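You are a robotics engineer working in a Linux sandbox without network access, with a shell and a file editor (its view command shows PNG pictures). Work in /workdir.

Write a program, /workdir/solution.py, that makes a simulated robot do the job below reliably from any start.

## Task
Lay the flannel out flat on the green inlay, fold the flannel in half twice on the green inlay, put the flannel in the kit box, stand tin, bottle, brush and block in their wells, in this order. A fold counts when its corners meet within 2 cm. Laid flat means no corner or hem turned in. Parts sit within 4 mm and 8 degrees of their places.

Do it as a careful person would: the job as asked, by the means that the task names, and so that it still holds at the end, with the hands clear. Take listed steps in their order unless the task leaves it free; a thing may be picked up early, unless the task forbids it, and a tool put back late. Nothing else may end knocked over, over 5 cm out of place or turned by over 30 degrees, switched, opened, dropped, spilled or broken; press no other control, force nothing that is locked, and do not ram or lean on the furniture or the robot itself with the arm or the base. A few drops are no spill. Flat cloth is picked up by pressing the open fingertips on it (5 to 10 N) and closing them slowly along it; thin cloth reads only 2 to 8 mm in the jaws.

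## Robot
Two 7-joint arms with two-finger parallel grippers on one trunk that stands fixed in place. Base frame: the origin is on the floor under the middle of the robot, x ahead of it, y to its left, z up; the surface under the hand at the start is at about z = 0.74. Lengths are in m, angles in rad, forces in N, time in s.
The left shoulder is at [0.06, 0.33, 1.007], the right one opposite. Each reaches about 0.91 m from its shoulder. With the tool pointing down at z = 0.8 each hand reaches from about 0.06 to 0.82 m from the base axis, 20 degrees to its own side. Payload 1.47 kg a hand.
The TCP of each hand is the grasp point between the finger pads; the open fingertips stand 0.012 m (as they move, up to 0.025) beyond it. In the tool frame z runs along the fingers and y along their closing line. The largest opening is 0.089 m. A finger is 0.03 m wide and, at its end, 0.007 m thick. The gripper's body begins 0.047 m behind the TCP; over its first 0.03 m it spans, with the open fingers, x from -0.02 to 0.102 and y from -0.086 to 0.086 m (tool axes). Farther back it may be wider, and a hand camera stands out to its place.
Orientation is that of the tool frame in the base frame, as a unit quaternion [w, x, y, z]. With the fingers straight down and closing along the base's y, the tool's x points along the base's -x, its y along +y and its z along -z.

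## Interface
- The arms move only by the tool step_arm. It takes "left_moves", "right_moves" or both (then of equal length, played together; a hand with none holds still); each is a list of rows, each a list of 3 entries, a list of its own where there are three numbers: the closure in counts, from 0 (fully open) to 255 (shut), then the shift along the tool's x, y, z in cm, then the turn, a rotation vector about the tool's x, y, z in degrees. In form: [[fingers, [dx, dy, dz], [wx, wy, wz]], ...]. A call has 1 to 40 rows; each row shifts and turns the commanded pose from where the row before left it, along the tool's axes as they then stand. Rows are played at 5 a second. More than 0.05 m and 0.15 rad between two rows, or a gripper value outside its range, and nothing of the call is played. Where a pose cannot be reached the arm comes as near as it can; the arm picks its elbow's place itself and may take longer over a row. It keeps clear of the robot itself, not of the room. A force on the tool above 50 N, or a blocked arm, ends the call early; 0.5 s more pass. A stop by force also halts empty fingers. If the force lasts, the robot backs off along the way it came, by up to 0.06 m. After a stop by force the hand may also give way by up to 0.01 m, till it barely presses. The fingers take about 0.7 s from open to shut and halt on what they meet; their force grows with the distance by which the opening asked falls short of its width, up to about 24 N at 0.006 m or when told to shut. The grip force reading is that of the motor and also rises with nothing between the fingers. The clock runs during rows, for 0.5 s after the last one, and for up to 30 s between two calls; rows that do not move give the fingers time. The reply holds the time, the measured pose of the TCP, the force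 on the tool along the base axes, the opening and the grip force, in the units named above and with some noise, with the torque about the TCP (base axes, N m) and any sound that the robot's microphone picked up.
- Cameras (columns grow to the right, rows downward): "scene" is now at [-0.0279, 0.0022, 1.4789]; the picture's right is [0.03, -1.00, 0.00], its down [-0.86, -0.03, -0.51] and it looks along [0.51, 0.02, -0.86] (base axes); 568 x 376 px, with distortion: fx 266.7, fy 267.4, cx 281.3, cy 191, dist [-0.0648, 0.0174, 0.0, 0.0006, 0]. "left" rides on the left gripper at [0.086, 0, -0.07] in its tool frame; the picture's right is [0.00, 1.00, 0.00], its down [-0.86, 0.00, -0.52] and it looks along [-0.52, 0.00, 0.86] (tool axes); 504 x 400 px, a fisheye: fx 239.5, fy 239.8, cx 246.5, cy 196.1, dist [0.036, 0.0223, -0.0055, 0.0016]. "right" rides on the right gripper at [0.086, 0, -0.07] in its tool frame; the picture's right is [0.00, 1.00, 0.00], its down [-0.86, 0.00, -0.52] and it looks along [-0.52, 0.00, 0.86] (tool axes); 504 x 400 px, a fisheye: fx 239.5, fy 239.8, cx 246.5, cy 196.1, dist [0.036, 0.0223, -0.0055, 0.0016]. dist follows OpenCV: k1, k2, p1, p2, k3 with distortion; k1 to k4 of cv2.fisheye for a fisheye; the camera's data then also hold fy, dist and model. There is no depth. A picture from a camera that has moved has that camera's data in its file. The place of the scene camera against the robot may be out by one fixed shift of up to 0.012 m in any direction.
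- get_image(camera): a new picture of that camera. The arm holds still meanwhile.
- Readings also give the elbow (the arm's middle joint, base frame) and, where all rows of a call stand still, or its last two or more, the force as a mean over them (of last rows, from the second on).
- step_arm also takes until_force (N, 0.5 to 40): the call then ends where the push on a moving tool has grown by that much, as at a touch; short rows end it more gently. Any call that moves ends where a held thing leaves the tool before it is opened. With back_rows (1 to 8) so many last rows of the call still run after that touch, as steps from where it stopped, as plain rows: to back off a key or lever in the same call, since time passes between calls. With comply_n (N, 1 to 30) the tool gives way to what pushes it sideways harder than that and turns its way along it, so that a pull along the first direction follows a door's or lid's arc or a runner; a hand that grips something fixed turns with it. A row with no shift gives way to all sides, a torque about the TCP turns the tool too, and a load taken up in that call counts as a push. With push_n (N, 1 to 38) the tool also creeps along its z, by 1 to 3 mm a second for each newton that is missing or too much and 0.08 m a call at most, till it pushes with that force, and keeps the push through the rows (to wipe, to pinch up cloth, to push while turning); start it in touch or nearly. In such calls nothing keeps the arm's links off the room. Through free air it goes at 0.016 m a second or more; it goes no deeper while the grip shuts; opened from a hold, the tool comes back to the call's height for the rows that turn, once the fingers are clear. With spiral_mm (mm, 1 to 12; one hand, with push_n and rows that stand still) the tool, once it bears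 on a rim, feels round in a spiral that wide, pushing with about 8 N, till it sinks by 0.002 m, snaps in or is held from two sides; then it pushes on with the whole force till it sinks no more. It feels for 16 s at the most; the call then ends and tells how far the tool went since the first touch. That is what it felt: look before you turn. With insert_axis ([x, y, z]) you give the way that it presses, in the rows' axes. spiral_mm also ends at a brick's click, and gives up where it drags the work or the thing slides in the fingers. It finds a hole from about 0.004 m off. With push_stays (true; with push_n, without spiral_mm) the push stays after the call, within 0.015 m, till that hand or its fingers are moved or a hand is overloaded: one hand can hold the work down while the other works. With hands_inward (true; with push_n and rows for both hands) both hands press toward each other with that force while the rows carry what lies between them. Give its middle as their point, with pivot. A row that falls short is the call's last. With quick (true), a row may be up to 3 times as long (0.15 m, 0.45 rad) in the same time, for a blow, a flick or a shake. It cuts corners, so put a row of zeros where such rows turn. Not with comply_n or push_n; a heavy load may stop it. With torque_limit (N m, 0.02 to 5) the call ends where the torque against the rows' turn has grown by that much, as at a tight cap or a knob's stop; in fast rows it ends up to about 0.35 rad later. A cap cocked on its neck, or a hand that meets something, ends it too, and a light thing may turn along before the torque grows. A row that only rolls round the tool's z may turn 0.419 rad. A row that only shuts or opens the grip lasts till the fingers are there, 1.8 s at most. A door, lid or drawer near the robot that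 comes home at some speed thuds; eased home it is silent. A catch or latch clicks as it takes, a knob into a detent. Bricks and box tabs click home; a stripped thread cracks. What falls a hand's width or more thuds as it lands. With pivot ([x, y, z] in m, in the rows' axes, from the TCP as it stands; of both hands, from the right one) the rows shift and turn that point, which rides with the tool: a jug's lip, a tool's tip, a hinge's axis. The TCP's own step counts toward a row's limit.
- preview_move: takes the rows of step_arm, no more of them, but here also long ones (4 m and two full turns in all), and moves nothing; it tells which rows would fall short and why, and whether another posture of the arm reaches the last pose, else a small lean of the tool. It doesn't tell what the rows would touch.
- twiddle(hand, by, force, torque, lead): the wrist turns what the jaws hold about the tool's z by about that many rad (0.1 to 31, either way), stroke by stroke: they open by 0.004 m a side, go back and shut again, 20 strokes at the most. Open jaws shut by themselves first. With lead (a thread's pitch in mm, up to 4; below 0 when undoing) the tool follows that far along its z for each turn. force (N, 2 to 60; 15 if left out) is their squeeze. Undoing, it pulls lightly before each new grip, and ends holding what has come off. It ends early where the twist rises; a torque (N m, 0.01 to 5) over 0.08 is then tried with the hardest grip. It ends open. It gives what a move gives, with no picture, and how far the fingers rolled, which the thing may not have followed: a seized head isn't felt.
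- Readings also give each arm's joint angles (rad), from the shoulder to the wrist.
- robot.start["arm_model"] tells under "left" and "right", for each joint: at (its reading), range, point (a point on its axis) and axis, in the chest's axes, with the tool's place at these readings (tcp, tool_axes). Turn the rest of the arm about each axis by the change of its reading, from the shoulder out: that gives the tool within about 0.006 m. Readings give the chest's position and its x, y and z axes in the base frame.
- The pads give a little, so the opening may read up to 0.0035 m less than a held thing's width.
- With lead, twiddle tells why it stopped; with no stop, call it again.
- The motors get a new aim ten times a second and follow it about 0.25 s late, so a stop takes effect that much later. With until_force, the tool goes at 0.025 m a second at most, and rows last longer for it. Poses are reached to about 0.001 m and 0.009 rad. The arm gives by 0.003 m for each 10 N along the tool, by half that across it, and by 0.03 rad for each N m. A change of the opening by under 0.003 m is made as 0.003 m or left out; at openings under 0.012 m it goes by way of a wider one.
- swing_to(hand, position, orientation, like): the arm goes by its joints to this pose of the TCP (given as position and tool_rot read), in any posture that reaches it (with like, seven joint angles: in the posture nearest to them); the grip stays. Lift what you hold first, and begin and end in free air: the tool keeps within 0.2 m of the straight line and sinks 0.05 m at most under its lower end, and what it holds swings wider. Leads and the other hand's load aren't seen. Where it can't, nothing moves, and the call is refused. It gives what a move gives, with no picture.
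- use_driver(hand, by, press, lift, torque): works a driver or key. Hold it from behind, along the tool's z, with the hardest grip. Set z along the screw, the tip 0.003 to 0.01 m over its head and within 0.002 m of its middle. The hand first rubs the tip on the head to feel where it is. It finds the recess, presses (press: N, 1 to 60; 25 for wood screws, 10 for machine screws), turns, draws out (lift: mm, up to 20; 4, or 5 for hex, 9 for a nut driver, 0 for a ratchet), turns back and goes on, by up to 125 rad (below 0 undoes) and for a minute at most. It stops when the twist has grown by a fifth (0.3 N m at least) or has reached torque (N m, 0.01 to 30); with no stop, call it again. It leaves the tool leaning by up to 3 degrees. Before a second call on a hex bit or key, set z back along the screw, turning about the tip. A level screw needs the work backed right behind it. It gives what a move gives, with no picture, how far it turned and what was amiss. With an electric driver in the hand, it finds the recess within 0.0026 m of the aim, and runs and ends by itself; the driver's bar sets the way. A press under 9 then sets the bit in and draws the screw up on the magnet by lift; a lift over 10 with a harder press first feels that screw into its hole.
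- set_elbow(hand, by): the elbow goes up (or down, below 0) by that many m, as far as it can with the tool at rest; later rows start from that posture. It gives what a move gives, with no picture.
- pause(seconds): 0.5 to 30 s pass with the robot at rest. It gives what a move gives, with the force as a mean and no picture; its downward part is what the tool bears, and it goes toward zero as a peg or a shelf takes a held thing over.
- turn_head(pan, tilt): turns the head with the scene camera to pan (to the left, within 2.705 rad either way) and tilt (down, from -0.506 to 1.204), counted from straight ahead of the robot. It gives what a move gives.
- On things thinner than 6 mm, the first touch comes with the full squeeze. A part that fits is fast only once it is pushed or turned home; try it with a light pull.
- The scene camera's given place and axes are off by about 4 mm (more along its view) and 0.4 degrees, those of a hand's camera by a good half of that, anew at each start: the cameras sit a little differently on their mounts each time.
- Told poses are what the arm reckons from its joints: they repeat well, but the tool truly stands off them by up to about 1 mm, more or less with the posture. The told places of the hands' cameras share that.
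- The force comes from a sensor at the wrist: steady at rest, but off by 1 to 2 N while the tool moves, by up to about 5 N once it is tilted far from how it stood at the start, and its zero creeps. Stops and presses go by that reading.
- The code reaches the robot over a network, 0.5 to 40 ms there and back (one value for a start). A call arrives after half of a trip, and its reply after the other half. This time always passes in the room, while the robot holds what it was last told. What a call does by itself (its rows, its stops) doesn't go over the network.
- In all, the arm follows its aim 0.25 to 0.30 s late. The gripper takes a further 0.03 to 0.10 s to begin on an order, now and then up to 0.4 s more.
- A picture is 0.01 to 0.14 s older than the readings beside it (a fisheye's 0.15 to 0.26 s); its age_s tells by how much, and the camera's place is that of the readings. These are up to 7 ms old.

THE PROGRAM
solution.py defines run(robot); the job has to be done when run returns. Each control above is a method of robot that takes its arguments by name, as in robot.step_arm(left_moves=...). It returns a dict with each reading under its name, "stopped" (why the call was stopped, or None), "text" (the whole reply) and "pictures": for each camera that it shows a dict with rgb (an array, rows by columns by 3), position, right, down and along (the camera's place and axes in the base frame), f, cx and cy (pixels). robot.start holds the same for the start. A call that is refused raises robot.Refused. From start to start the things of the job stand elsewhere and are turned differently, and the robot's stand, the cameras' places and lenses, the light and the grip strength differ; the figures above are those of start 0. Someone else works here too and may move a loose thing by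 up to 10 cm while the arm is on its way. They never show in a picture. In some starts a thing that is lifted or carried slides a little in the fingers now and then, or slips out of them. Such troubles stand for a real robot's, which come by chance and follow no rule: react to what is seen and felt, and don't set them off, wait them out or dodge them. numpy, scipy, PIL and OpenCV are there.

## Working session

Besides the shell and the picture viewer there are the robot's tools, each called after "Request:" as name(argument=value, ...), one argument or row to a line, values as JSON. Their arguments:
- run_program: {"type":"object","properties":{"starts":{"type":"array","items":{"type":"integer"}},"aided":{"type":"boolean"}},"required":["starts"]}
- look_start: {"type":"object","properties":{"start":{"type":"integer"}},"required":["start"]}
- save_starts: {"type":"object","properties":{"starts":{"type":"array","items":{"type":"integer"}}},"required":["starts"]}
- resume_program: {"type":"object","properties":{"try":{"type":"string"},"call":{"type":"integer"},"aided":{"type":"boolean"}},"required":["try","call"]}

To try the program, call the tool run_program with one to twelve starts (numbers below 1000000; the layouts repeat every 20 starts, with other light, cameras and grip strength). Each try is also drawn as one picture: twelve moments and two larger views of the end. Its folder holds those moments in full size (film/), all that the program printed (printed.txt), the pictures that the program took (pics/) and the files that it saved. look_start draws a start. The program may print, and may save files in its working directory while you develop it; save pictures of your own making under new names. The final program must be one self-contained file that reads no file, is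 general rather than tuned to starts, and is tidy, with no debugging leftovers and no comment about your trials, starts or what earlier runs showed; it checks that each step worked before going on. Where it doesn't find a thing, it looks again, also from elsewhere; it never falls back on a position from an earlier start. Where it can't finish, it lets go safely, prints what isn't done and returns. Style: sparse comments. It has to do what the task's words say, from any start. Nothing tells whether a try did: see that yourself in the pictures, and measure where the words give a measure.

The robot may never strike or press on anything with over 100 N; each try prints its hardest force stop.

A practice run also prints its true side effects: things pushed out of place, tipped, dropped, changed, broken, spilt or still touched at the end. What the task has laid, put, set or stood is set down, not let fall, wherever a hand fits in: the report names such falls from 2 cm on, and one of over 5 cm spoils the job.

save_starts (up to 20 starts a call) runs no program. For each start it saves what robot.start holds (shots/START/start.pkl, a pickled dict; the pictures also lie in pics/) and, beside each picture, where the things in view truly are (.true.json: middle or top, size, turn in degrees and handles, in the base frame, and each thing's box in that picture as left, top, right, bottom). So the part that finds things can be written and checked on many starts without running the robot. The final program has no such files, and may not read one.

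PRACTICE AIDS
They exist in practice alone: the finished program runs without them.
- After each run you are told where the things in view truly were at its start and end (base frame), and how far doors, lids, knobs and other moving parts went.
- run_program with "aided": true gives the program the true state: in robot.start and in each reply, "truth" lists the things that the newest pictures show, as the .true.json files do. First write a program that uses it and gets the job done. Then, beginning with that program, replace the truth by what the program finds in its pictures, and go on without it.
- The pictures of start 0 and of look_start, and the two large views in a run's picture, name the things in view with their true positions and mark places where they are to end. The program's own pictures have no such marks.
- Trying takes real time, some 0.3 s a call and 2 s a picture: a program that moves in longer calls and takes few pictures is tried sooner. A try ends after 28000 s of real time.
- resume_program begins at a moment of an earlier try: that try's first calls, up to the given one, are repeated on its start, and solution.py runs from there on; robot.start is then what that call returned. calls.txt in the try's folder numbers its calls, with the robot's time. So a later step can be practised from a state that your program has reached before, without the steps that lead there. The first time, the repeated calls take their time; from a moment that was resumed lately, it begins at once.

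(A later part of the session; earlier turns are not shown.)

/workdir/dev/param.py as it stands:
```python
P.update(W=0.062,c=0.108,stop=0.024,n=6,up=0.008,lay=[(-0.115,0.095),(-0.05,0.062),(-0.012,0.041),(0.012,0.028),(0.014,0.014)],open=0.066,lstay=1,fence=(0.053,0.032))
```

```bash
cd /workdir; sed -n 520,640p src/85_flannel.py; cat src/90_run.py; cat src/50_cloth.py; cat dev/x14.py
```

```text
    def astride(self, mid, e, z):
        """Poses of both hands near the two ends of a line across the folded flannel."""
        return {h: self.hands.pose(h, mid + SIDES[h] * 0.066 * e, z, bearing(SIDES[h] * e), -SIDES[h] * APART * e) for h in HANDS}

    def pat(self, fold, e):
        """Smooth a standing fold down with the shut fingers."""
        hands = self.hands
        stages = [hands.raised(self.astride(fold + u * across(e), e, 0.004), z, 0.0)
                  for u, z in ((0.035, 0.06), (0.03, 0.022), (0.012, 0.012), (0.004, 0.003))]
        if hands.feasible(stages, margin=-0.006):
            self.rig.move(hands.ways(stages[:1]), 0.03)
            self.rig.move(hands.ways(stages[1:]), 0.012, rest=1)
            hands.lift(HANDS, 0.07)

    def is_folded(self, shape, times):
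        """Whether the silhouette is about that of a flannel folded so many times."""
        quad = Quad(shape)
        short, long = np.sort(quad.sides).reshape(2, 2)
        if times == 2:
            return short[0] > 0.135 and long[1] < 0.19 and shape.area > 0.2 * SIDE ** 2
        over = np.r_[2 * (short - SIDE / 2), long - SIDE]
        return over.min() > -0.025 and over.max() < 0.03 and quad.blunt < 0.016 and quad.stray < 0.014

    def loose_corner(self, quad):
        return int(np.argmax(quad.outward @ toward(135)))

    def stagger(self, shape):
        """How far layers of the twice folded flannel stick out, where 1 is the most with corners that meet."""
        quad = Quad(shape)
        k = self.loose_corner(quad)
        over = quad.sides[[k - 1, k]] - SIDE / 2 - (0.005, 0.0)
        return max(quad.gaps[k] / 0.0072, over.max() / 0.0115)

    def square_up(self, shape):
        """Close the jaws across the four loose corners, which draws the layers together."""
        hands, quad = self.hands, Quad(shape)
        k = self.loose_corner(quad)
        poses = {'left': hands.pose('left', quad.corners[k] - 0.016 * quad.outward[k], 0.005, bearing(-quad.outward[k]))}
        if hands.fits(poses) and hands.hover(poses, SQUARING[0]) and self.unmoved(shape, poses, 0.006):
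            hands.descend(poses, SQUARING[0])
            hands.press(['left'], SQUARING, 4)
            hands.lift(['left'], 0.06)
        return self.overview(shape.mid, 0.26, 0.006)

    def fold(self, shape):
        shape = self.fold_once(shape)
        for _ in range(3):
            if self.is_folded(shape, 1):
                shape = self.fold_twice(shape)
        for enough in (0.45, 0.7, 0.9):
            if self.is_folded(shape, 2) and self.stagger(shape) > enough:
                shape = self.square_up(shape)
        return shape

    def way_to_box(self, hold, start, before=(), pinch=None):
        """Stages that carry the hanging flannel to the box, stages that slide it in over the near rim, and their direction."""
        hands, box = self.hands, self.scene.box
        bay, angles = box.world(Box.BAY), wrap(box.yaw - 85, 90) + 85 + np.array([0, 5, -5, 10, -10])
        margins = [0.006] if pinch else [0.002, -0.006]
        for margin, angle, height, sway, roll in itertools.product(margins, angles, (0.17, 0.22), (0, 10, 18), (0, 15, 30)):
            onward = toward(angle - 90)
            lifted, over = (start, height, hold.angle, roll), (bay + LAY_IN_BOX[0][0] * onward, height, angle, roll)
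            try:
                carry = [*before, hands.pair(hold, *lifted), *hands.glide(hold, lifted, over, sway)]
                lay = [hands.pair(hold, bay + u * onward, z, angle, roll * share, sway)
                       for (u, z), share in zip(LAY_IN_BOX, (1.0, 0.6, 0.3, 0.0))]
            except Unreachable:
                continue
            loosened = {h: (p + at(0.037 * onward, 0), R) for h, (p, R) in lay[-1].items()}
            if hands.feasible([*carry, *lay, loosened], pinch, margin):
                return carry, lay, onward
        raise Unreachable('the box is out of reach')

    def into_box(self, shape):
        """Gather the folded flannel next to its fold, lay it in the box and smooth the gather out."""
        hands, quad = self.hands, Quad(shape)
        k = quad.facing(toward(180))
        e = unit(quad.corners[k] - quad.corners[k - 3])
        back = across(e)
        poses = self.astride(quad.middles[k] + 0.105 * unit(quad.mid - quad.middles[k]), e, 0.006)

        def way(hold, pinch=None):
            return self.way_to_box(hold, hold.mid + 0.04 * back, [hands.pair(hold, hold.mid + 0.02 * back, 0.09, hold.angle)], pinch)

        way(Hold(poses, APART), poses)
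        if not (hands.hover(poses, WIDE) and self.unmoved(shape, poses, 0.008) and hands.bunch(poses)):
            return
        hold = Hold(hands.poses(), APART)
        hold.span -= 0.002
        carry, lay, onward = way(hold)
        while hands.go(carry, 0.04):
            if not self.scene.box_moved():
                if hands.go(lay, 0.02, until_force=12):
                    hands.press(HANDS, loosening(0.074), 7, {h: -onward for h in HANDS})
                    hands.lift(HANDS, 0.08)
                break
            now = Hold(hands.poses())
            hold.angle = now.angle
            carry, lay, onward = self.way_to_box(hold, now.mid)

    def is_in_box(self, shape):
        reach = np.percentile(np.abs(self.scene.box.local(shape.line) - Box.BAY), 96, axis=0)
        return np.all(reach < Box.BAY_HALF + 0.008) and Quad(shape).sides.max() < 0.19 and shape.area > 0.15 * SIDE ** 2

    def put_away(self):
        shape = self.overview()
        for leeway in (1.0, 1.0, 1.1, 1.2, 1.3, 1.5, 2.0):
            shape = self.fold(self.flatten(shape))
            for _ in range(3 * (self.stagger(shape) < leeway)):
                if self.table.on_inlay(shape.mid, 0.06) and self.is_folded(shape, 2):
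                    self.scene.find_box()
                    try:
                        self.into_box(shape)
                    finally:
                        self.hands.abandon(self.home)
                    shape = self.overview(self.scene.box.world(Box.BAY), 0.3, 0.012)
                    if self.is_in_box(shape):
                        return
        raise Trouble('the flannel is not folded in the box')
def let_go_and_park(table):
    """Set down what a hand may still hold, and take both hands out of the way."""
    rig = table.rig
    for hand in HANDS:
        p = rig.place(hand)
        if rig.width(hand) - rig.opening[hand] > 0.0007 and rig.now[hand + '_finger_force'] > 3:
            rig.move({hand: [(at(p, table.z + TIP + 0.01), None)]}, 0.01, until_force=4)
            rig.grip({hand: rig.width(hand) + 0.012}, rest=3)
        if p[2] < table.z + 0.12 or rig.place(hand)[2] < table.z + 0.12:
            rig.move({hand: [(at(rig.place(hand), table.z + 0.15), None)]}, 0.02)
    table.park()


def run(robot):
    table = Table(Rig(robot))
    scene = Scene(table)
    todo = ['flannel']
    try:
        table.find()
    except Trouble as trouble:
        print('Nothing is done:', trouble)
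        return
    try:
        table.calibrate()
        scene.survey(NAMES)
        Flannel(scene).put_away()
        todo = []
        Stower(scene).stow_all()
    except (Trouble, robot.Refused) as trouble:
        todo += [name for name in NAMES if name not in scene.stowed]
        print('Not put away: %s (%s)' % (', '.join(todo), trouble))
    let_go_and_park(table)
SIDE = 0.312


class Shape:
    """The flannel's silhouette on the table, with its pointed places."""

    def __init__(self, grid, mask):
        self.grid, self.mask = grid, mask
        self.area = mask.sum() * grid.cell ** 2
        self.mid = grid.xy[mask].mean(0)
        line = ndimage.gaussian_filter1d(grid.outline(mask), 1.0, axis=0, mode='wrap')
        if np.sum(line[:, 0] * np.roll(line[:, 1], -1) - line[:, 1] * np.roll(line[:, 0], -1)) < 0:
            line = line[::-1]
        arc = np.r_[0, np.cumsum(np.linalg.norm(np.diff(line, axis=0, append=line[:1]), axis=1))]
        even = np.arange(0, arc[-1], 0.002)
        self.line = np.stack([np.interp(even, arc, np.r_[c, c[0]]) for c in line.T], -1)

    def cover(self, xy, radius):
        offsets = self.grid.cell * (np.argwhere(disc(radius / self.grid.cell)) - np.ceil(radius / self.grid.cell))
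        return float(self.grid.read(self.mask, xy + offsets).mean())

    def nearest(self, xy):
        return self.line[np.argmin(np.linalg.norm(self.line - xy, axis=1))]

    def tips(self, widest=140):
        """Convex vertices as (place, inward direction, angle)."""
        a, b = np.roll(self.line, 11, 0) - self.line, np.roll(self.line, -11, 0) - self.line
        angle = np.degrees(np.arctan2(b[:, 0] * a[:, 1] - b[:, 1] * a[:, 0], np.sum(a * b, 1))) % 360
        peaks = np.flatnonzero((angle == ndimage.minimum_filter1d(angle, 19, mode='wrap')) & (angle < widest))
        return [(self.line[i], unit(unit(a[i]) + unit(b[i])), angle[i]) for i in peaks]

    def bulge(self, a, b):
        """How far the outline strays from the straight line between two of its points."""
        i, j = sorted(np.argmin(np.linalg.norm(self.line - end, axis=1)) for end in (a, b))
        off = np.abs((self.line - a) @ across(unit(b - a)))
        return min(off[i:j + 1].max(), np.r_[off[j:], off[:i + 1]].max())

    def pinch_near(self, xy, closing, opening, share=0.6):
        """The pinch nearest to a place at which both fingertips stand on cloth."""
        steps = np.arange(-0.06, 0.0601, 0.002)
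        spots = xy + np.stack(np.meshgrid(steps, steps), -1).reshape(-1, 2)
        pad = np.array([u * across(closing) + v * closing for u in np.linspace(-0.014, 0.014, 8) for v in (-0.002, 0.002)])
        stand = [self.grid.read(self.mask, spots[:, None] + pad + s * (opening / 2 + 0.003) * closing).mean(1)
                 for s in (-1, 1)]
        cost = np.linalg.norm(spots - xy, axis=1) + 0.3 * np.maximum(share - np.minimum(*stand), 0)
        return spots[np.argmin(cost)]


class Quad:
    """The four-sided figure that fits a silhouette, with its corners counterclockwise."""

    def __init__(self, shape):
        line = np.roll(shape.line, -np.argmax(np.linalg.norm(shape.line - shape.mid, axis=1)), 0)
        opposite = np.argmax(np.linalg.norm(line - line[0], axis=1))
        off = (line - line[0]) @ across(line[opposite] - line[0])
        ends = [0, np.argmin(off[:opposite]), opposite, opposite + np.argmax(off[opposite:]), len(line)]
        edges = []
        for i, j in zip(ends, ends[1:]):
            part = line[np.linspace(0.9 * i + 0.1 * j, 0.1 * i + 0.9 * j, 60).astype(int) % len(line)]
            normal = np.linalg.svd(part - part.mean(0))[2][1]
            edges.append(np.r_[normal, normal @ part.mean(0)])
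        pairs = np.stack([np.roll(edges, 1, 0), edges], 1)
        self.corners = np.array([np.linalg.lstsq(pair[:, :2], pair[:, 2], rcond=None)[0] for pair in pairs])
        following = np.roll(self.corners, -1, 0)
        self.mid, self.middles = self.corners.mean(0), (self.corners + following) / 2
        self.sides = np.linalg.norm(following - self.corners, axis=1)
        self.diagonals = np.linalg.norm(self.corners[:2] - self.corners[2:], axis=1)
        ways = (following - self.corners) / self.sides[:, None]
        self.outward = np.array([unit(way) for way in np.roll(ways, 1, 0) - ways])
        self.gaps = np.array([np.linalg.norm(line - corner, axis=1).min() for corner in self.corners])
        self.blunt = self.gaps.max()
        self.stray = np.abs(line @ np.array(edges)[:, :2].T - np.array(edges)[:, 2]).min(1).max()

    def corner_at(self, xy):
        return int(np.argmin(np.linalg.norm(self.corners - xy, axis=1)))

    def facing(self, direction):
        """The number of the side that faces most toward a direction."""
        return int(np.argmax([unit(middle - self.mid) @ direction for middle in self.middles]))


def cloth_plan(table, cam, height=0.003):
    """Plan views of where a picture shows the flannel, and of where it can tell."""
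    grid, z = table.grid, table.z + height
    sure = (cam.blue < -0.52) & (cam.red > 0.2) & (cam.red < 0.56) & (cam.value > 25) & ~cam.hidden
    likely = (cam.red > 0.19) & (cam.blue < -0.2) & (cam.value > 12) & ~cam.hidden
    sure, likely = (grid.warp(cam, image, z) > 0.5 for image in (sure, likely))
    on_inlay = np.all((grid.xy > table.low + 0.006) & (grid.xy < table.high - 0.006), -1)
    sure = largest(grow(shrink(sure, 1), 2)) & sure
    mask = sure | (likely & on_inlay & grow(sure, 5))
    mask = ndimage.binary_fill_holes(shrink(grow(mask, 1.5), 1.5))
    return largest(mask), grid.warp(cam, cam.hidden, z, 1.0) < 0.5
V=variant(); LIMIT=3000
_ov=Flannel.overview
def overview(self,*a,**k):
    if STATE.get('flat') and time.time()-STATE['t0']>LIMIT: raise Trouble('time')
    return _ov(self,*a,**k)
Flannel.overview=overview
_fl=Flannel.flatten
def flatten(self,s):
    STATE['flat']=True; s=_fl(self,s); STATE['flat']=False
    if true('flannel'): C=np.array(true('flannel')['own_corners']); log('NOTE flat',round(time.time()-STATE['t0']),C)
    if time.time()-STATE['t0']>LIMIT-200: raise Trouble('time')
    return s
Flannel.flatten=flatten
wrapm(Pincers,'choose',lambda s,p,paths,pinches=(None,),*a:list(pinches)==[None] and log('NOTE',p[0] and ('E%d'%(p[0][0][3]) if p[0][0][3] else 'flat')))
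wrapm(Pincers,'gather',lambda s,r,t:log('NOTE gather',STATE['n'],r,[s.rig.width(h) for h in HANDS]))
wrapm(Scene,'box_moved',lambda s,r,*a:log('NOTE boxmoved',STATE['n'],r),'bm')
def spread_mm():
    f=true('flannel')
    if not f: return ''
    C=np.array(f['own_corners']); return 'xy %.0f 3d %.0f'%tuple(1e3*max(norm((a-b)[:k]) for a in C for b in C) for k in(2,3)),np.round(1e3*(C-C.mean(0)*(1,1,0)-(0,0,.74))).astype(int).tolist()
wrapm(Flannel,'fold_twice',lambda s,r,*a:log('NOTE fold2',*spread_mm(),'stagger %.2f'%s.stagger(r)))
wrapm(Flannel,'square_up',lambda s,r,*a:log('NOTE jog',*spread_mm(),'stagger %.2f'%s.stagger(r)))
wrapm(Flannel,'is_in_box',lambda s,r,*a:log('NOTE box',*spread_mm(),r))
_pa=Flannel.put_away
def put_away(self):
    log('variant',V); save_state(self.scene)
    try: _pa(self)
    except Trouble as e:
        log('NOTE trouble',repr(e)); STATE['flat']=False; self.hands.abandon(self.home); raise
    log('NOTE items',round(time.time()-STATE['t0']))
Flannel.put_away=put_away
_stow=Stower.stow
def stow(self,kind):
    if time.time()-STATE['t0']>LIMIT+200: raise Trouble('time')
    return _stow(self,kind)
Stower.stow=stow
wrapm(Pincers,'bunch',lambda s,r,t:log('NOTE bunch',STATE['n'],r,[s.rig.width(h) for h in HANDS]))
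_sa=Stower.stow_all
def stow_all(self):
    if V%2==0 and time.time()-STATE['t0']<LIMIT-600:
        self.table.park('left'); self.scene.survey(NAMES); th=self.scene.inspect(KINDS[0]); plan=self.plan_lay(th); log('NOTE topple',bool(plan))
        if plan and self.pick(th,*plan[0]):
            held=self.in_hand(th); self.carry(held,plan[1],0.0); self.set_down(held)
    return _sa(self)
Stower.stow_all=stow_all
```

```bash
cd /workdir; sed -i 's/fence=(0.053,0.032))/fence=(0.053,0.032),froll=4)/' dev/param.py; cat dev/param.py; grep -n "def reach" -A28 src/30_rig.py; grep -n "def aim" -A16 src/*.py | head -50; ./mk.sh dev/h2.py dev/h3.py dev/z2.py; tail -5 solution.py
```

```text
P.update(W=0.062,c=0.108,stop=0.024,n=6,up=0.008,lay=[(-0.115,0.095),(-0.05,0.062),(-0.012,0.041),(0.012,0.028),(0.014,0.014)],open=0.066,lstay=1,fence=(0.053,0.032),froll=4)
92:    def reach(self, hand, place, heading, lean=(0.0, 0.0), along=None):
93-        """The pose place(axes) with no more added lean (outward, or only along a line) than the arm needs."""
94-        out = toward(self.azimuth(hand, place(aim(heading, lean))))
95-        if along is not None:
96-            out = along * np.sign(along @ out)
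97-        for more in sorted(range(-30, 46, 3), key=abs):
98-            R = aim(heading, lean + more * out)
99-            if self.comfortable(hand, place(R), R, 0.96):
100-                return place(R), R
101-        raise Unreachable
102-
103-    def swing(self, hand, p, R):
104-        """Go to a pose by the joints, higher up if the hand would dip toward the table on the way."""
105-        p0, R0 = self.place(hand), self.axes(hand)
106-        for lift in (0.0, 0.05, 0.1):
107-            q0 = self.chain[hand].solve(p0 + lift * UP, R0, self.joints(hand))
108-            q1 = self.posture(hand, p + lift * UP, R)
109-            if q0 is None or q1 is None:
110-                return
111-            path = [self.balls(hand, q, 0.0887) for q in np.linspace(q0, q1, 16)]
112-            sides, lows = np.array([np.min(points[:, 1:] - radii[:, None], 0) for points, radii in path]).T
113-            if sides.min() < min(sides[0] - 0.004, self.wall):
114-                return
115-            if lows.min() > min(lows[0] - lift, lows[-1] - lift, self.ceiling) - 0.005:
116-                break
117-        if lift and self.move({hand: [(p0 + lift * UP, None)]}):
118-            return
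119-        x, y, z, w = Rotation.from_matrix(R).as_quat()
120-        try:
src/00_head.py:67:def aim(heading, lean=(0.0, 0.0)):
src/00_head.py-68-    """Tool axes with the camera side toward a heading and the fingers leaning off the plumb line (degrees)."""
src/00_head.py-69-    tilt = turn(np.radians([lean[1], -lean[0], 0.0]))
src/00_head.py-70-    return tilt @ spin(heading) @ np.diag([1.0, -1.0, -1.0])
src/00_head.py-71-
src/00_head.py-72-
src/00_head.py:73:def aim_of(R):
src/00_head.py-74-    z = R[:, 2]
src/00_head.py-75-    lean = unit(z[:2]) * np.degrees(np.arctan2(norm(z[:2]), -z[2]))
src/00_head.py-76-    return bearing(turn(np.radians([-lean[1], lean[0], 0.0])) @ R[:, 0]), lean
src/00_head.py-77-
src/00_head.py-78-
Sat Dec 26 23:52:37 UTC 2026
    if P['box'] and P['fence']:
        fence(fl,shape,STATE['on']); shape=fl.overview(sc.box.world(Box.BAY),0.3,0.012); cor('fenced')
    elif not P['box']: shape=fl.overview(shape.mid,0.26,0.006); cor('end')
    print(*[l for l in open('log.txt') if not l.startswith(('#','   ','{'))],sep='')
Pincers.holding=lambda s,hands=HANDS:all(s.rig.opening[h]<0.016 and s.rig.width(h)>0.0007 for h in hands)
```

Request:
resume_program(
  try="064_start47",
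  call=126,
  aided=true,
)

```text
start 47: the program ran to its end; ended at 272 s after 28 calls; force stops 0; side effects: none; picture: runs/070_start47/film.png
truly, at the start (base frame, m): flannel middle [0.433, 0.14, 0.756], its own corners [[0.543, 0.164, 0.741], [0.435, 0.138, 0.741], [0.283, 0.102, 0.741], [0.439, 0.207, 0.741]], 25% lying open; green inlay top [0.47, 0.15, 0.74], turned -90.0 degrees; kit box top [0.402, -0.146, 0.746], turned 175.0 degrees; kit box middle [0.4, -0.179, 0.755], turned 175.0 degrees; polish tin middle [0.594, -0.255, 0.763], turned -42.0 degrees; cleaner bottle middle [0.598, -0.379, 0.751], turned -172.0 degrees; round brush middle [0.594, -0.171, 0.773], turned -83.0 degrees; buffing block middle [0.576, -0.051, 0.752], turned 109.0 degrees; small goods board middle [0.598, -0.207, 0.743], turned -83.0 degrees
truly, at the end (base frame, m): flannel middle [0.397, -0.142, 0.754], its own corners [[0.347, -0.061, 0.755], [0.344, -0.071, 0.754], [0.34, -0.052, 0.754], [0.343, -0.06, 0.748]], 21% lying open; green inlay top [0.47, 0.15, 0.74], turned -90.0 degrees; kit box top [0.402, -0.146, 0.746], turned 175.0 degrees; kit box middle [0.4, -0.179, 0.755], turned 175.0 degrees; polish tin middle [0.594, -0.255, 0.763], turned -42.0 degrees; cleaner bottle middle [0.598, -0.379, 0.751], turned -172.0 degrees; round brush middle [0.594, -0.171, 0.773], turned -83.0 degrees; buffing block middle [0.576, -0.051, 0.752], turned 109.0 degrees; small goods board middle [0.598, -0.207, 0.743], turned -83.0 degrees; purple t-shirt middle [0.463, 0.73, 0.772], its own corners (two of the hem, then the upper outer ends) [[0.384, 0.725, 0.741], [0.456, 0.734, 0.741], [0.512, 0.631, 0.741], [0.408, 0.806, 0.741]], the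 middle of its top edge [0.547, 0.707, 0.745], 20% lying open
VIEW 3 area 0.27 sides [171, 150, 153, 162] diag [222, 227] blunt 5 stray 3 | open 0.25 d [8, 18, 10, 11, 12, 16] 
C before xy 18 [[407, 224, 11], [406, 217, 8], [403, 235, 8], [411, 231, 3]] top 0.767 
C pinched xy 19 [[453, 228, 9], [450, 220, 7], [443, 238, 5], [447, 233, 3]] top 0.807 [0.0053, 0.0048]
along [46.0, 44.0, 40.0, 36.0]
C laid xy 20 [[359, -63, 14], [353, -73, 13], [348, -54, 13], [350, -64, 7]] top 0.803 [0.0053, 0.0048]
VIEW 19 area 0.22 sides [180, 122, 150, 133] diag [210, 205] blunt 12 stray 11 | open 0.21 d [10, 19, 10, 8, 11, 13] 
C box xy 19 [[347, -61, 15], [344, -71, 14], [340, -52, 14], [343, -60, 8]] top 0.782 
INBOX True [0.08, 0.1]
fence [0.356, -0.056] [0.338, -0.04] False
C fence0 xy 19 [[347, -61, 15], [344, -71, 14], [340, -52, 14], [343, -60, 8]] top 0.782 [0.0527, 0.0403]
C fence1 xy 19 [[347, -61, 15], [344, -71, 14], [340, -52, 14], [343, -60, 8]] top 0.782 [0.0384, 0.0403]
VIEW 28 area 0.22 sides [181, 122, 151, 133] diag [212, 205] blunt 12 stray 11 | open 0.21 d [10, 19, 10, 8, 11, 13] 
C fenced xy 19 [[347, -61, 15], [344, -71, 14], [340, -52, 14], [343, -60, 8]] top 0.782
```

```bash
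cd /workdir; python dev/pv.py '070_*' 4 0.8 pinched laid fence0 fence1 over; grep -v '^   ' runs/070_start47/log.txt | tail -30 | cut -c1-220
```

```text
# 10 get_image right t=None (2)  
C pinched xy 19 [[453, 228, 9], [450, 220, 7], [443, 238, 5], [447, 233, 3]] top 0.807 [0.0053, 0.0048]
along [46.0, 44.0, 40.0, 36.0]
# 11 step_arm  t=246.6 (49)   l [0.2923, -0.0834, 0.939] F[0.4, 0.3, 0.1] w0.0053/20.9 r [0.2825, -0.1933, 0.938] F[-0.7, -0.6, -0.1] w0.0048/21.3
# 12 step_arm  t=249.2 (37)   l [0.3948, -0.0897, 0.8075] F[-0.1, -0.8, 0.0] w0.0053/21.0 r [0.3864, -0.2025, 0.8093] F[-0.4, 0.1, -0.4] w0.0048/21.0
# 13 step_arm  t=250.9 (19)   l [0.4183, -0.0935, 0.7971] F[-0.1, 0.0, 0.1] w0.0053/20.9 r [0.4095, -0.2032, 0.7971] F[0.3, -0.6, 0.0] w0.0048/21.2
# 14 get_image left t=None (2)  
C laid xy 20 [[359, -63, 14], [353, -73, 13], [348, -54, 13], [350, -64, 7]] top 0.803 [0.0053, 0.0048]
# 15 step_arm  t=255.0 (44)   l [0.4488, -0.1007, 0.7769] F[0.1, 0.1, -0.1] w0.0655/0.1 r [0.4408, -0.1992, 0.7725] F[-0.5, -0.3, -0.1] w0.0655/0.2
# 16 step_arm  t=256.1 (5)   l [0.4489, -0.1008, 0.8572] F[0.1, 0.1, 0.2] w0.0655/0.1 r [0.4413, -0.2002, 0.8534] F[0.0, -1.3, 0.0] w0.0655/0.1
# 17 step_arm  t=258.5 (5)   l [0.4002, 0.4596, 0.9917] F[0.0, 0.1, 0.2] w0.0407/0.1
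# 18 step_arm  t=260.8 (4)   r [0.3301, -0.1471, 0.9564] F[-0.1, -1.2, -0.7] w0.0403/0.0
# 19 get_image right t=None (2)  
VIEW 19 area 0.22 sides [180, 122, 150, 133] diag [210, 205] blunt 12 stray 11 | open 0.21 d [10, 19, 10, 8, 11, 13] 
C box xy 19 [[347, -61, 15], [344, -71, 14], [340, -52, 14], [343, -60, 8]] top 0.782 
INBOX True [0.08, 0.1]
# 20 swing_to REFUSED it found no way there; nothing moved
fence [0.356, -0.056] [0.338, -0.04] False
# 21 step_arm  t=265.2 (7)   l [0.3568, -0.0406, 0.8141] F[0.1, 0.1, 0.0] w0.0527/0.1
# 22 get_image left t=None (1)  
C fence0 xy 19 [[347, -61, 15], [344, -71, 14], [340, -52, 14], [343, -60, 8]] top 0.782 [0.0527, 0.0403]
# 23 step_arm  t=267.5 (4)   l [0.3501, -0.04, 0.8034] F[0.0, 0.1, -0.1] w0.0384/0.1
# 24 get_image left t=None (1)  
C fence1 xy 19 [[347, -61, 15], [344, -71, 14], [340, -52, 14], [343, -60, 8]] top 0.782 [0.0384, 0.0403]
# 25 step_arm  t=268.6 (2)   l [0.3504, -0.0401, 0.8643] F[0.0, 0.1, 0.2] w0.0328/0.0
# 26 step_arm  t=270.8 (4)   l [0.4015, 0.4608, 0.9892] F[0.1, 0.1, 0.0] w0.0403/0.1
# 27 step_arm  t=271.9 (2)   r [0.3301, -0.1477, 0.9563] F[-0.8, -1.0, 0.0] w0.0403/0.0
# 28 get_image right t=None (1)  
VIEW 28 area 0.22 sides [181, 122, 151, 133] diag [212, 205] blunt 12 stray 11 | open 0.21 d [10, 19, 10, 8, 11, 13] 
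C fenced xy 19 [[347, -61, 15], [344, -71, 14], [340, -52, 14], [343, -60, 8]] top 0.782 
```

View /tmp/a.png

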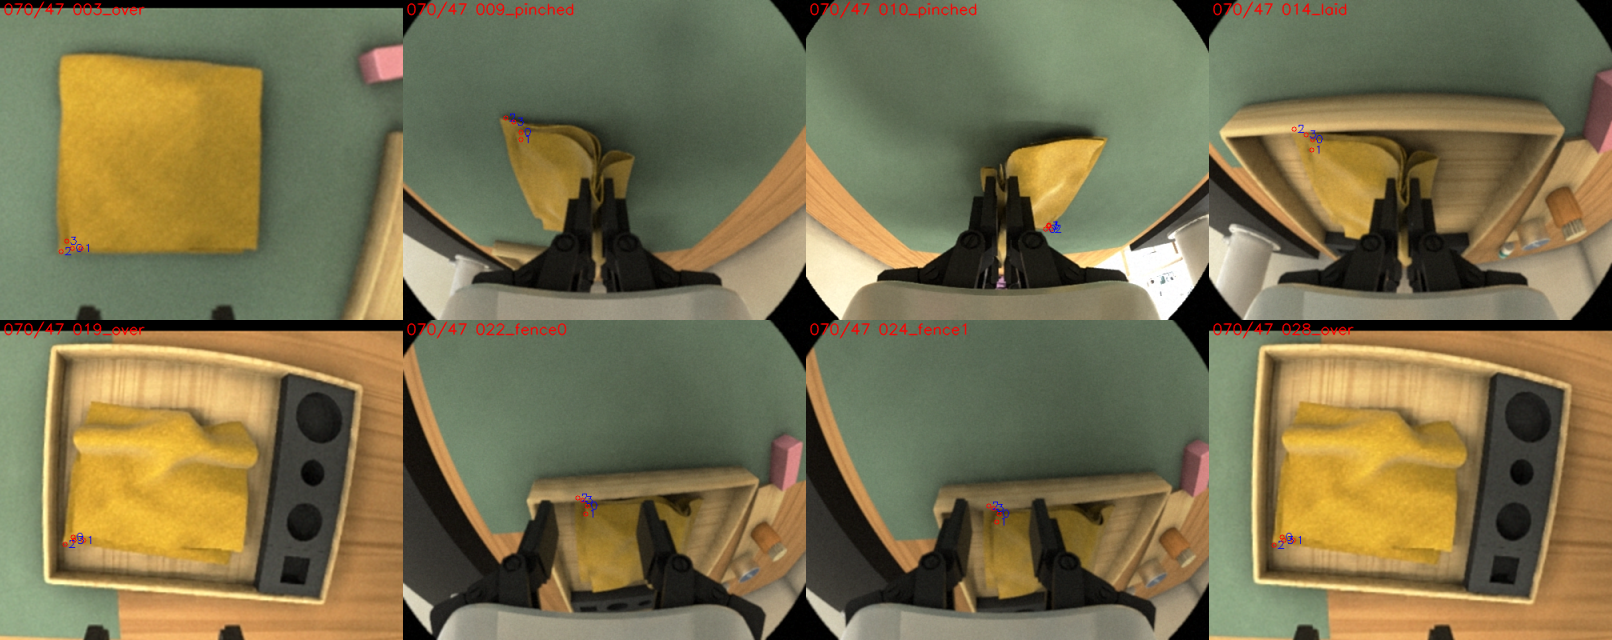

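```bash
cd /workdir; for d in runs/065_start*; do echo == $d; grep -E "NOTE (flat|gather|fold2|jog|bunch|box |trouble|items)" $d/log.txt | cut -c1-150; done
```

```text
== runs/065_start84
NOTE flat
NOTE flat 1194 [[0.571, 0.346, 0.744], [0.604, 0.035, 0.75], [0.295, -0.005, 0.743], [0.26, 0.306, 0.741]]
NOTE flat
NOTE gather 162 True [0.0033, 0.0043]
NOTE flat
NOTE fold2 xy 11 3d 12 [[-3, 0, 4], [-3, -6, 5], [2, 3, 12], [4, 2, 1]] stagger 0.66
NOTE jog xy 14 3d 22 [[-5, -2, 9], [-3, -5, 10], [4, 7, 21], [3, -1, 1]] stagger 0.16
NOTE box xy 14 3d 22 [[-5, -2, 9], [-3, -5, 10], [4, 7, 21], [3, -1, 1]] False
NOTE box xy 14 3d 22 [[-5, -2, 9], [-3, -5, 10], [4, 7, 21], [3, -1, 1]] False
NOTE box xy 14 3d 22 [[-5, -2, 9], [-3, -5, 10], [4, 7, 21], [3, -1, 1]] False
NOTE trouble Trouble('time')
== runs/065_start85
NOTE flat
NOTE flat 941 [[0.365, 0.181, 0.745], [0.675, 0.183, 0.752], [0.69, -0.116, 0.742], [0.376, -0.129, 0.743]]
NOTE flat
NOTE gather 142 True [0.0032, 0.0028]
NOTE flat
NOTE fold2 xy 23 3d 25 [[13, 3, 1], [-9, 5, 5], [-1, 8, 16], [-2, -16, 11]] stagger 1.76
NOTE jog xy 22 3d 25 [[11, -3, 0], [-8, 8, 1], [-3, 8, 10], [-1, -13, 12]] stagger 1.62
NOTE jog xy 23 3d 24 [[12, -4, 1], [-8, 7, 1], [-3, 9, 9], [-1, -13, 12]] stagger 1.40
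NOTE jog xy 23 3d 25 [[10, -6, 1], [-8, 8, 1], [-1, 10, 11], [-1, -13, 13]] stagger 1.22
NOTE trouble Trouble('time')
== runs/065_start86
NOTE flat
NOTE flat
NOTE flat 1575 [[0.714, 0.036, 0.741], [0.704, 0.348, 0.745], [0.394, 0.342, 0.745], [0.409, 0.038, 0.743]]
NOTE flat
NOTE gather 262 True [0.0092, 0.004]
NOTE flat
NOTE fold2 xy 77 3d 77 [[-10, -6, 8], [-32, -28, 5], [18, 31, 4], [23, 3, 5]] stagger 4.76
NOTE flat
NOTE flat 2637 [[0.689, 0.352, 0.745], [0.684, 0.042, 0.742], [0.376, 0.041, 0.743], [0.384, 0.352, 0.749]]
NOTE flat
NOTE gather 381 True [0.0096, 0.004]
NOTE flat
NOTE fold2 xy 42 3d 42 [[-18, -12, 5], [-1, 3, 3], [0, 2, 10], [18, 9, 1]] stagger 1.93
NOTE jog xy 36 3d 37 [[-15, -10, 8], [-1, 1, 3], [0, 1, 11], [16, 8, 1]] stagger 1.28
NOTE jog xy 34 3d 35 [[-14, -10, 9], [-2, 1, 7], [1, 1, 16], [16, 7, 1]] stagger 1.33
NOTE jog xy 33 3d 34 [[-14, -10, 9], [-1, 1, 6], [1, 1, 17], [14, 7, 1]] stagger 0.84
NOTE bunch 424 True [0.0072, 0.0044]
NOTE box xy 32 3d 33 [[-19, -11, 16], [4, 3, 12], [7, 4, 16], [9, 5, 6]] True
NOTE items 3418
== runs/065_start87
NOTE flat
NOTE flat 691 [[0.281, 0.037, 0.744], [0.257, 0.349, 0.741], [0.572, 0.375, 0.741], [0.595, 0.065, 0.741]]
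NOTE flat
NOTE gather 127 True [0.0031, 0.0027]
NOTE flat
NOTE fold2 xy 14 3d 14 [[-1, 3, 10], [6, 3, 2], [0, 1, 1], [-5, -6, 6]] stagger 0.14
NOTE bunch 146 True [0.0109, 0.0054]
NOTE box xy 85 3d 87 [[29, 31, 19], [-25, -35, 40], [-17, -15, 33], [13, 18, 19]] False
NOTE trouble Trouble('time')
== runs/065_start88
NOTE flat
NOTE flat 827 [[0.324, 0.024, 0.742], [0.32, 0.338, 0.743], [0.635, 0.347, 0.744], [0.64, 0.031, 0.741]]
NOTE flat
NOTE gather 141 True [0.0048, 0.0048]
NOTE flat
NOTE fold2 xy 21 3d 21 [[0, 4, 5], [9, 5, 2], [-8, -7, 3], [-1, -2, 5]] stagger 0.63
NOTE jog xy 15 3d 17 [[-2, 3, 10], [9, 2, 1], [-4, -6, 9], [-3, 1, 10]] stagger 0.56
NOTE bunch 168 True [0.01, 0.0072]
NOTE box xy 18 3d 18 [[6, 7, 9], [6, -1, 7], [-7, -5, 10], [-5, 0, 11]] True
NOTE items 1594
== runs/065_start89
NOTE flat
NOTE flat
NOTE flat 1580 [[0.339, 0.049, 0.745], [0.646, 0.071, 0.751], [0.634, 0.377, 0.741], [0.318, 0.36, 0.741]]
NOTE flat
NOTE gather 242 True [0.0029, 0.0036]
NOTE flat
NOTE fold2 xy 28 3d 28 [[0, 1, 11], [-2, 1, 2], [-12, -7, 1], [13, 6, 2]] stagger 1.61
NOTE jog xy 14 3d 18 [[1, 2, 17], [-2, -1, 9], [-6, -2, 1], [8, 1, 5]] stagger 0.11
NOTE bunch 269 True [0.006, 0.0036]
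NOTE box xy 16 3d 19 [[2, 3, 20], [2, 2, 9], [-8, -7, 7], [4, 3, 9]] True
NOTE items 2519
== runs/065_start90
NOTE flat
NOTE flat
NOTE flat 1173 [[0.339, 0.035, 0.741], [0.649, 0.056, 0.756], [0.636, 0.362, 0.743], [0.326, 0.339, 0.745]]
NOTE flat
NOTE gather 146 True [0.008, 0.0028]
NOTE flat
NOTE fold2 xy 110 3d 110 [[18, 43, 1], [-52, -42, 1], [10, -22, 8], [24, 22, 1]] stagger 3.38
NOTE flat
NOTE trouble Trouble('time')
== runs/065_start91
NOTE flat
NOTE flat 819 [[0.278, 0.01, 0.746], [0.263, 0.321, 0.742], [0.571, 0.345, 0.741], [0.591, 0.031, 0.741]]
NOTE flat
NOTE gather 145 True [0.0036, 0.0092]
NOTE flat
NOTE fold2 xy 18 3d 19 [[0, -1, 12], [8, 3, 4], [-5, 8, 1], [-4, -10, 8]] stagger 1.32
NOTE jog xy 16 3d 16 [[0, 0, 16], [8, -1, 6], [-4, 8, 11], [-3, -8, 10]] stagger 0.78
NOTE jog xy 16 3d 16 [[-1, 0, 19], [7, -2, 8], [-4, 9, 12], [-4, -7, 11]] stagger 0.36
NOTE bunch 180 True [0.0049, 0.0036]
NOTE box xy 32 3d 32 [[8, -8, 18], [6, 12, 11], [-7, 11, 9], [-7, -16, 12]] True
NOTE items 1600
== runs/065_start92
NOTE flat
NOTE flat
NOTE flat 1079 [[0.582, 0.054, 0.742], [0.59, 0.37, 0.742], [0.276, 0.375, 0.747], [0.268, 0.062, 0.742]]
NOTE flat
NOTE gather 164 True [0.0084, 0.0044]
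NOTE flat
NOTE fold2 xy 65 3d 65 [[-21, -19, 8], [-1, -1, 1], [28, 23, 3], [-5, -2, 5]] stagger 3.08
NOTE jog xy 61 3d 61 [[-20, -16, 8], [-1, -3, 1], [28, 21, 3], [-5, -4, 5]] stagger 2.71
NOTE jog xy 58 3d 58 [[-20, -14, 9], [-2, -4, 1], [27, 20, 3], [-6, -3, 6]] stagger 2.22
NOTE jog xy 55 3d 55 [[-20, -12, 9], [-1, -4, 1], [26, 18, 1], [-5, -3, 5]] stagger 2.11
NOTE flat
NOTE trouble Trouble('time')
== runs/065_start93
NOTE flat
NOTE flat 1310 [[0.652, 0.347, 0.746], [0.672, 0.046, 0.741], [0.364, 0.018, 0.741], [0.345, 0.331, 0.741]]
NOTE flat
NOTE gather 209 True [0.0034, 0.0027]
NOTE flat
NOTE fold2 xy 25 3d 25 [[-8, -11, 4], [1, 12, 3], [3, 4, 3], [6, -4, 1]] stagger 1.46
NOTE jog xy 19 3d 19 [[-9, -7, 1], [1, 10, 4], [-1, 0, 12], [8, -3, 1]] stagger 0.85
NOTE jog xy 17 3d 17 [[-7, -6, 8], [-1, 10, 5], [-3, 0, 16], [9, -4, 4]] stagger 0.62
NOTE bunch 245 True [0.0049, 0.0042]
NOTE box xy 15 3d 15 [[-5, -7, 10], [-2, 8, 8], [-2, 2, 9], [8, -1, 8]] True
NOTE items 2208
== runs/065_start94
NOTE flat
NOTE flat
NOTE flat 2952 [[0.316, 0.078, 0.741], [0.326, 0.392, 0.741], [0.639, 0.382, 0.741], [0.63, 0.067, 0.741]]
NOTE trouble Trouble('time')
== runs/065_start95
NOTE flat
NOTE flat 882 [[0.374, -0.065, 0.744], [0.377, 0.249, 0.741], [0.683, 0.255, 0.744], [0.686, -0.062, 0.741]]
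NOTE flat
NOTE gather 147 True [0.004, 0.0029]
NOTE flat
NOTE fold2 xy 22 3d 22 [[1, 3, 10], [11, 6, 1], [-9, -5, 3], [-2, -4, 7]] stagger 1.11
NOTE jog xy 20 3d 22 [[0, 5, 15], [9, 3, 1], [-8, -7, 10], [-1, -1, 13]] stagger 0.33
NOTE bunch 174 True [0.004, 0.0036]
NOTE box xy 72 3d 72 [[9, 22, 13], [11, -50, 11], [-16, 16, 12], [-5, 13, 12]] True
NOTE items 1654
```

```bash
cd /workdir; cat dev/harness.py dev/h2.py dev/h3.py; cat lg.sh
```

```text
import time, pickle, os
LOG=open('log.txt','w')
def log(*a):
    print(*[np.round(x,3).tolist() if isinstance(x,np.ndarray) else (round(x,4) if isinstance(x,float) else x) for x in a],file=LOG,flush=True)
SIG={0: [0.3876, 0.0573, 1.0599, 0.3857, -0.2556, 1.0872], 1: [0.3799, 0.0943, 1.0846, 0.4148, -0.2048, 1.0568], 2: [0.4628, -0.0019, 1.0597, 0.3746, -0.272, 1.0838], 3: [0.4435, 0.131, 0.9928, 0.4373, -0.3595, 1.0657], 4: [0.5456, 0.023, 1.0247, 0.4425, -0.3324, 1.0427], 5: [0.458, 0.0667, 1.0228, 0.4466, -0.4063, 1.0471], 6: [0.459, 0.1976, 1.0661, 0.4168, -0.201, 1.0218], 7: [0.4353, 0.1566, 1.0369, 0.4126, -0.2095, 1.0839], 8: [0.5431, 0.2445, 0.9837, 0.4229, -0.1883, 1.0356], 9: [0.4124, 0.2106, 1.0703, 0.4273, -0.1774, 1.0203], 10: [0.4446, 0.128, 1.0173, 0.4519, -0.3261, 0.9855], 11: [0.3824, 0.0851, 1.0727, 0.4457, -0.3304, 0.9954], 12: [0.382, 0.0863, 1.0654, 0.4189, -0.1965, 1.0215], 13: [0.4242, 0.1855, 1.0547, 0.4494, -0.2082, 0.9867], 14: [0.4311, 0.1686, 1.0001, 0.5445, -0.2361, 0.9974], 15: [0.4528, 0.096, 1.0515, 0.4699, -0.4212, 1.0164], 16: [0.3804, 0.0925, 1.0735, 0.4689, -0.2561, 1.003], 17: [0.3783, 0.1026, 1.0764, 0.4141, -0.206, 1.0503], 18: [0.445, 0.1275, 1.0225, 0.4028, -0.2274, 1.0442], 19: [0.4343, 0.158, 0.996, 0.4686, -0.256, 0.9996]}
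def layout(robot):
    v=np.array(robot.start['left_position']+robot.start['right_position'])
    return min(SIG,key=lambda k:np.linalg.norm(v-SIG[k]))
STATE={'n':0,'truth':None,'tag':'','t0':time.time()}
_call=Rig.call
def call(self,name,**k):
    t=time.time(); STATE['n']+=1
    try: r=_call(self,name,**k)
    except self.robot.Refused as e:
        log('#',STATE['n'],name,'REFUSED',e); raise
    if r.get('truth'): STATE['truth']=r['truth']
    extra=[l for l in r['text'].split('head pan')[-1].split('\n')[1:] if not l.startswith('stopped')] if 'head pan' in r['text'] else ''
    hs=[h for h in HANDS if h+'_moves' in k or k.get('hand')==h]
    log('#',STATE['n'],name,k.get('camera',''),'t=%s'%r.get('t'),'(%.0f)'%(time.time()-t),(r.get('stopped') or '')[:110],extra or '',
        *['%s %s F%s w%s/%s'%(h[0],r[h+'_position'],r[h+'_force'],r[h+'_gripper_width'],r[h+'_finger_force']) for h in hs if h+'_position' in r])
    if name=='get_image':
        pickle.dump({'pic':r['pictures'][k['camera']],'cam':k['camera'],'truth':r.get('truth'),'last':{a:b for a,b in self.now.items() if a not in('pictures','arm_model')}},open('p%03d_%s.pkl'%(STATE['n'],STATE['tag'] or k['camera']),'wb'))
    return r
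Rig.call=call
_play=Rig.play
def play(self,poses,**k):
    why=_play(self,poses,**k)
    off={h:norm(self.place(h)-p[-1][0]) for h,p in poses.items()}
    if not why and max(off.values())>0.004 and not k.get('push_n'): log('   SHORT',{h:round(v,3) for h,v in off.items()},[l for l in self.now['text'].split('\n') if not l.startswith(('left_','right_','chest','head','t:'))],*[self.joints(h) for h in off])
    return why
Rig.play=play
def true(name,top=False):
    for x in STATE['truth'] or []:
        if x['name']==name and (name!='kit box' or ('top' in x)==top): return x
def corners(say=True):
    f=true('flannel')
    if f and say: log('   TRUE cloth',f['own_corners'],f['lies_open'],f['top_z'],{k:v for k,v in f.items() if k not in('own_corners','lies_open','top_z','name','corners','centre')})
    return f and np.array(f['own_corners'])
def snap(rig,cam,tag):
    STATE['tag']=tag; c=rig.look(cam); STATE['tag']=''; return c
def boot(robot,n):
    "rig and table at a resumed moment of start n"
    s=pickle.load(open('/workdir/shots/%d/start.pkl'%n,'rb'))
    robot.start.setdefault('arm_model',s['arm_model'])
    if 'left_position' not in robot.start: robot.start.update(robot.pause(seconds=0.5))
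    rig=Rig(robot); t=Table(rig); t.survey(t.read(Cam(s['pictures']['scene']),'scene')); STATE['truth']=robot.start.get('truth'); return rig,t
def save_state(scene):
    t=scene.table
    pickle.dump({'table':{k:v for k,v in t.__dict__.items() if k not in('rig','grid')},'wall':t.rig.wall,'box':(scene.box.mid,scene.box.yaw,scene.box.z),'things':[(x.kind.name,x.mid,x.axes) for x in scene.things.values()]},open('state.pkl','wb'))
def boot2(robot,run):
    n=int(run.split('start')[-1])%20
    rig,t=boot(robot,n); s=pickle.load(open('/workdir/runs/%s/state.pkl'%run,'rb')); t.__dict__.update(s['table']); rig.wall=s['wall']
    sc=Scene(t); sc.box=Box(*s['box']); K={k.name:k for k in KINDS}; sc.things={n:Thing(K[n],m,a) for n,m,a in s['things']}
    return rig,t,sc
def variant():
    "next number from a counter shared by parallel tries"
    for k in range(100):
        try: os.mkdir('/workdir/state/v%d'%k); return k
        except FileExistsError: pass
FULL={'tin':'polish tin','bottle':'cleaner bottle','brush':'round brush','block':'buffing block'}
def cmp(th):
    x=th and true(FULL[th.kind.name])
    return th and (th.kind.name,np.round(th.mid,4).tolist(),'tilt %.1f match %.2f'%(th.tilt,th.match),x and ('err',np.round((th.mid-x['centre'])*1e3,1).tolist(),x['tilt']))
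def wrapm(cls,name,after,tag=None):
    f=getattr(cls,name)
    def g(self,*a,**k):
        if tag: STATE['tag']=tag
        r=f(self,*a,**k); after(self,r,*a); return r
    setattr(cls,name,g)
wrapm(Scene,'survey',lambda s,r,*a:log('SURVEY',s.box.mid,s.box.yaw,*[cmp(t) for t in s.things.values()]),'survey')
wrapm(Scene,'inspect',lambda s,r,*a:log('INSPECT',cmp(r)),'insp')
wrapm(Scene,'study_box',lambda s,r,*a:log('BOX',s.box.mid.round(4).tolist(),s.box.yaw,true('kit box') and true('kit box')['centre']),'box')
wrapm(Scene,'is_seated',lambda s,r,k,c:log('SEATED',r,k.name,s.box.well(k.name).round(4).tolist(),true(FULL[k.name])))
for nm in('seat','stand','lay'): wrapm(Stower,'plan_'+nm,lambda s,r,th,nm=nm:log('PLAN',nm,r and (np.round(th.held_from(*r[0]).axis,2).tolist(),np.round(r[1].mid,3).tolist(),round(aim_of(r[0][1])[0]))))
wrapm(Stower,'pick',lambda s,r,*a:log('PICK',r),'pre')
wrapm(Stower,'carry',lambda s,r,*a:log('CARRY',r))
wrapm(Stower,'insert',lambda s,r,*a:log('INSERT',r))
def cloth_obstacle(t,cam):
    m=cloth_plan(t,cam)[0]; g=t.grid; d=(ndimage.distance_transform_edt(~m)*g.cell).astype(np.float32); f=Scene.distance
    def distance(self,points,skip=None):
        ij=np.clip(np.round(g.index(points)).astype(int),0,np.array(g.shape)-1)
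        return np.minimum(f(self,points,skip),np.hypot(d[ij[...,0],ij[...,1]],np.maximum(points[...,2]-0.77,0))+0.02)
    Scene.distance=distance
def qs(s):
    q=Quad(s); return 'area %.2f sides %s diag %s blunt %.0f stray %.0f'%(s.area/SIDE**2,np.round(q.sides*1e3).astype(int).tolist(),np.round(q.diagonals*1e3).astype(int).tolist(),q.blunt*1e3,q.stray*1e3)
def tc():
    f=true('flannel')
    if not f: return ''
    C=np.array(f['own_corners']); D=np.round(1e3*np.array([norm(C[i]-C[j]) for i,j in((0,1),(1,2),(2,3),(3,0),(0,2),(1,3))])).astype(int).tolist()
    return '| open %s d %s'%(f['lies_open'],D)
def tuck(s):
    f=true('flannel')
    if not f or s.area<0.7*SIDE**2: return ''
    q=Quad(s); C=np.array(f['own_corners'])[:,:2]; k=q.facing(toward(0))
    return 'tuck FR,FL,NL,NR %s'%[int(1e3*np.linalg.norm(C-q.corners[(k+i)%4],axis=1).min()) for i in range(4)]
wrapm(Flannel,'overview',lambda s,r,*a:log('VIEW',STATE['n'],qs(r),tc(),tuck(r)),'over')
wrapm(Flannel,'closer',lambda s,r,sh,h,tip:r[1] is None and log('GONE',h,tip),'close')
wrapm(Flannel,'unmoved',lambda s,r,*a:r or log('MOVED'),'hover')
wrapm(Flannel,'draw_out',lambda s,r,*a:(STATE.update(tag='cone'),log('DRAW',STATE['n'],r)))
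wrapm(Flannel,'plan_spread',lambda s,r,*a:log('SPREAD',r and (np.round(r[0]['left'],2).tolist(),np.round(r[0]['right'],2).tolist(),[round(x) for x in r[2].values()],r[3])))
wrapm(Flannel,'hang_and_lay',lambda s,r,*a:log('LAID',STATE['n'],r,round(norm(np.subtract(*s.let_go_at)),3) if r else ''))
for nm in('pull','wipe_open','turn_over','fetch','flatten','drape','into_box'): wrapm(Flannel,nm,lambda s,r,*a,nm=nm:log(nm.upper(),STATE['n'],r if isinstance(r,bool) else ''))
wrapm(Flannel,'is_folded',lambda s,r,sh,k:k==1 and r and log('FOLDED',k,r))
wrapm(Flannel,'is_in_box',lambda s,r,sh:log('INBOX',r,np.abs(s.scene.box.local(sh.line)-Box.BAY).max(0)))
wrapm(Pincers,'abandon',lambda s,r,*a:log('ABANDON',STATE['n']))
wrapm(Pincers,'pinch',lambda s,r,t,*a:log('PINCH',STATE['n'],r,[s.rig.width(h) for h in t[0]]))
wrapm(Pincers,'go',lambda s,r,*a:r or log('GOFAIL',STATE['n'],[s.rig.width(h) for h in HANDS]))
wrapm(Table,'fit_mounts',lambda *a:0); STATE['tag']='cal'
_run=run
def run(robot):
    STATE['truth']=robot.start.get('truth')
    try: _run(robot)
    except Exception:
        import traceback; log('CRASH',traceback.format_exc()); print('crash')
    log('END',STATE['n'],round(time.time()-STATE['t0']))
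wrapm(Pincers,'unpinch',lambda s,r,h,*a:h and log('UNPINCH',STATE['n']))
wrapm(Pincers,'unpinch',lambda s,r,h,*a:h and log('UNPINCH',STATE['n']))
_press=Pincers.press
def press(self,hands,op,*a,**k):
    _press(self,hands,op,*a,**k)
Pincers.press=press
_pull=Flannel.pull
def pull(self,shape,spots,slide):
    m=spots.mean(0)-shape.mid; e=unit(spots[0]-spots[1]); kind='side' if norm(m)>0.06 else 'diag' if norm(spots[0]-spots[1])>0.31 else 'mid'
    log('NOTE',kind,round(bearing(m)) if kind=='side' else round(bearing(e))%180,round(slide*1e3)); return _pull(self,shape,spots,slide)
Flannel.pull=pull
#!/bin/bash
# compact cloth log: ./lg.sh 027 [starts]
r=$1; shift
for d in $(if [ $# -gt 0 ]; then for n in "$@"; do echo runs/${r}_start$n; done; else ls -d runs/${r}_start* | sort -V; fi); do echo "== $d"
grep -E "^(variant|VIEW|DRAW|SPREAD|PINCH|GOFAIL|GONE|MOVED|ABANDON|PULL|TURN_OVER|DRAPE|LIFTED|UNPINCH|WIPE_OPEN|FLATTEN|FOLD|FOLDED|INTO_BOX|INBOX|FETCH|CRASH|END|NOTE)" $d/log.txt | sed -E 's/^SPREAD.*, (-?1)\)/s\1/; s/^PINCH [0-9]+ True/P/; s/^PULL [0-9]+ True/PL/; s/^WIPE_OPEN [0-9]+/WIPE/; s/^DRAW [0-9]+ True/D/; s/, /,/g; s/0\.00//g; s/ FR,FL,NL,NR//; s/area 0?/a/; s/sides //; s/diag //; s/blunt /b/; s/stray /s/; s/open 0?//; s/ \| / /' | tr '\n' ' ' | sed 's/VIEW/\n/g'; echo; done
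```

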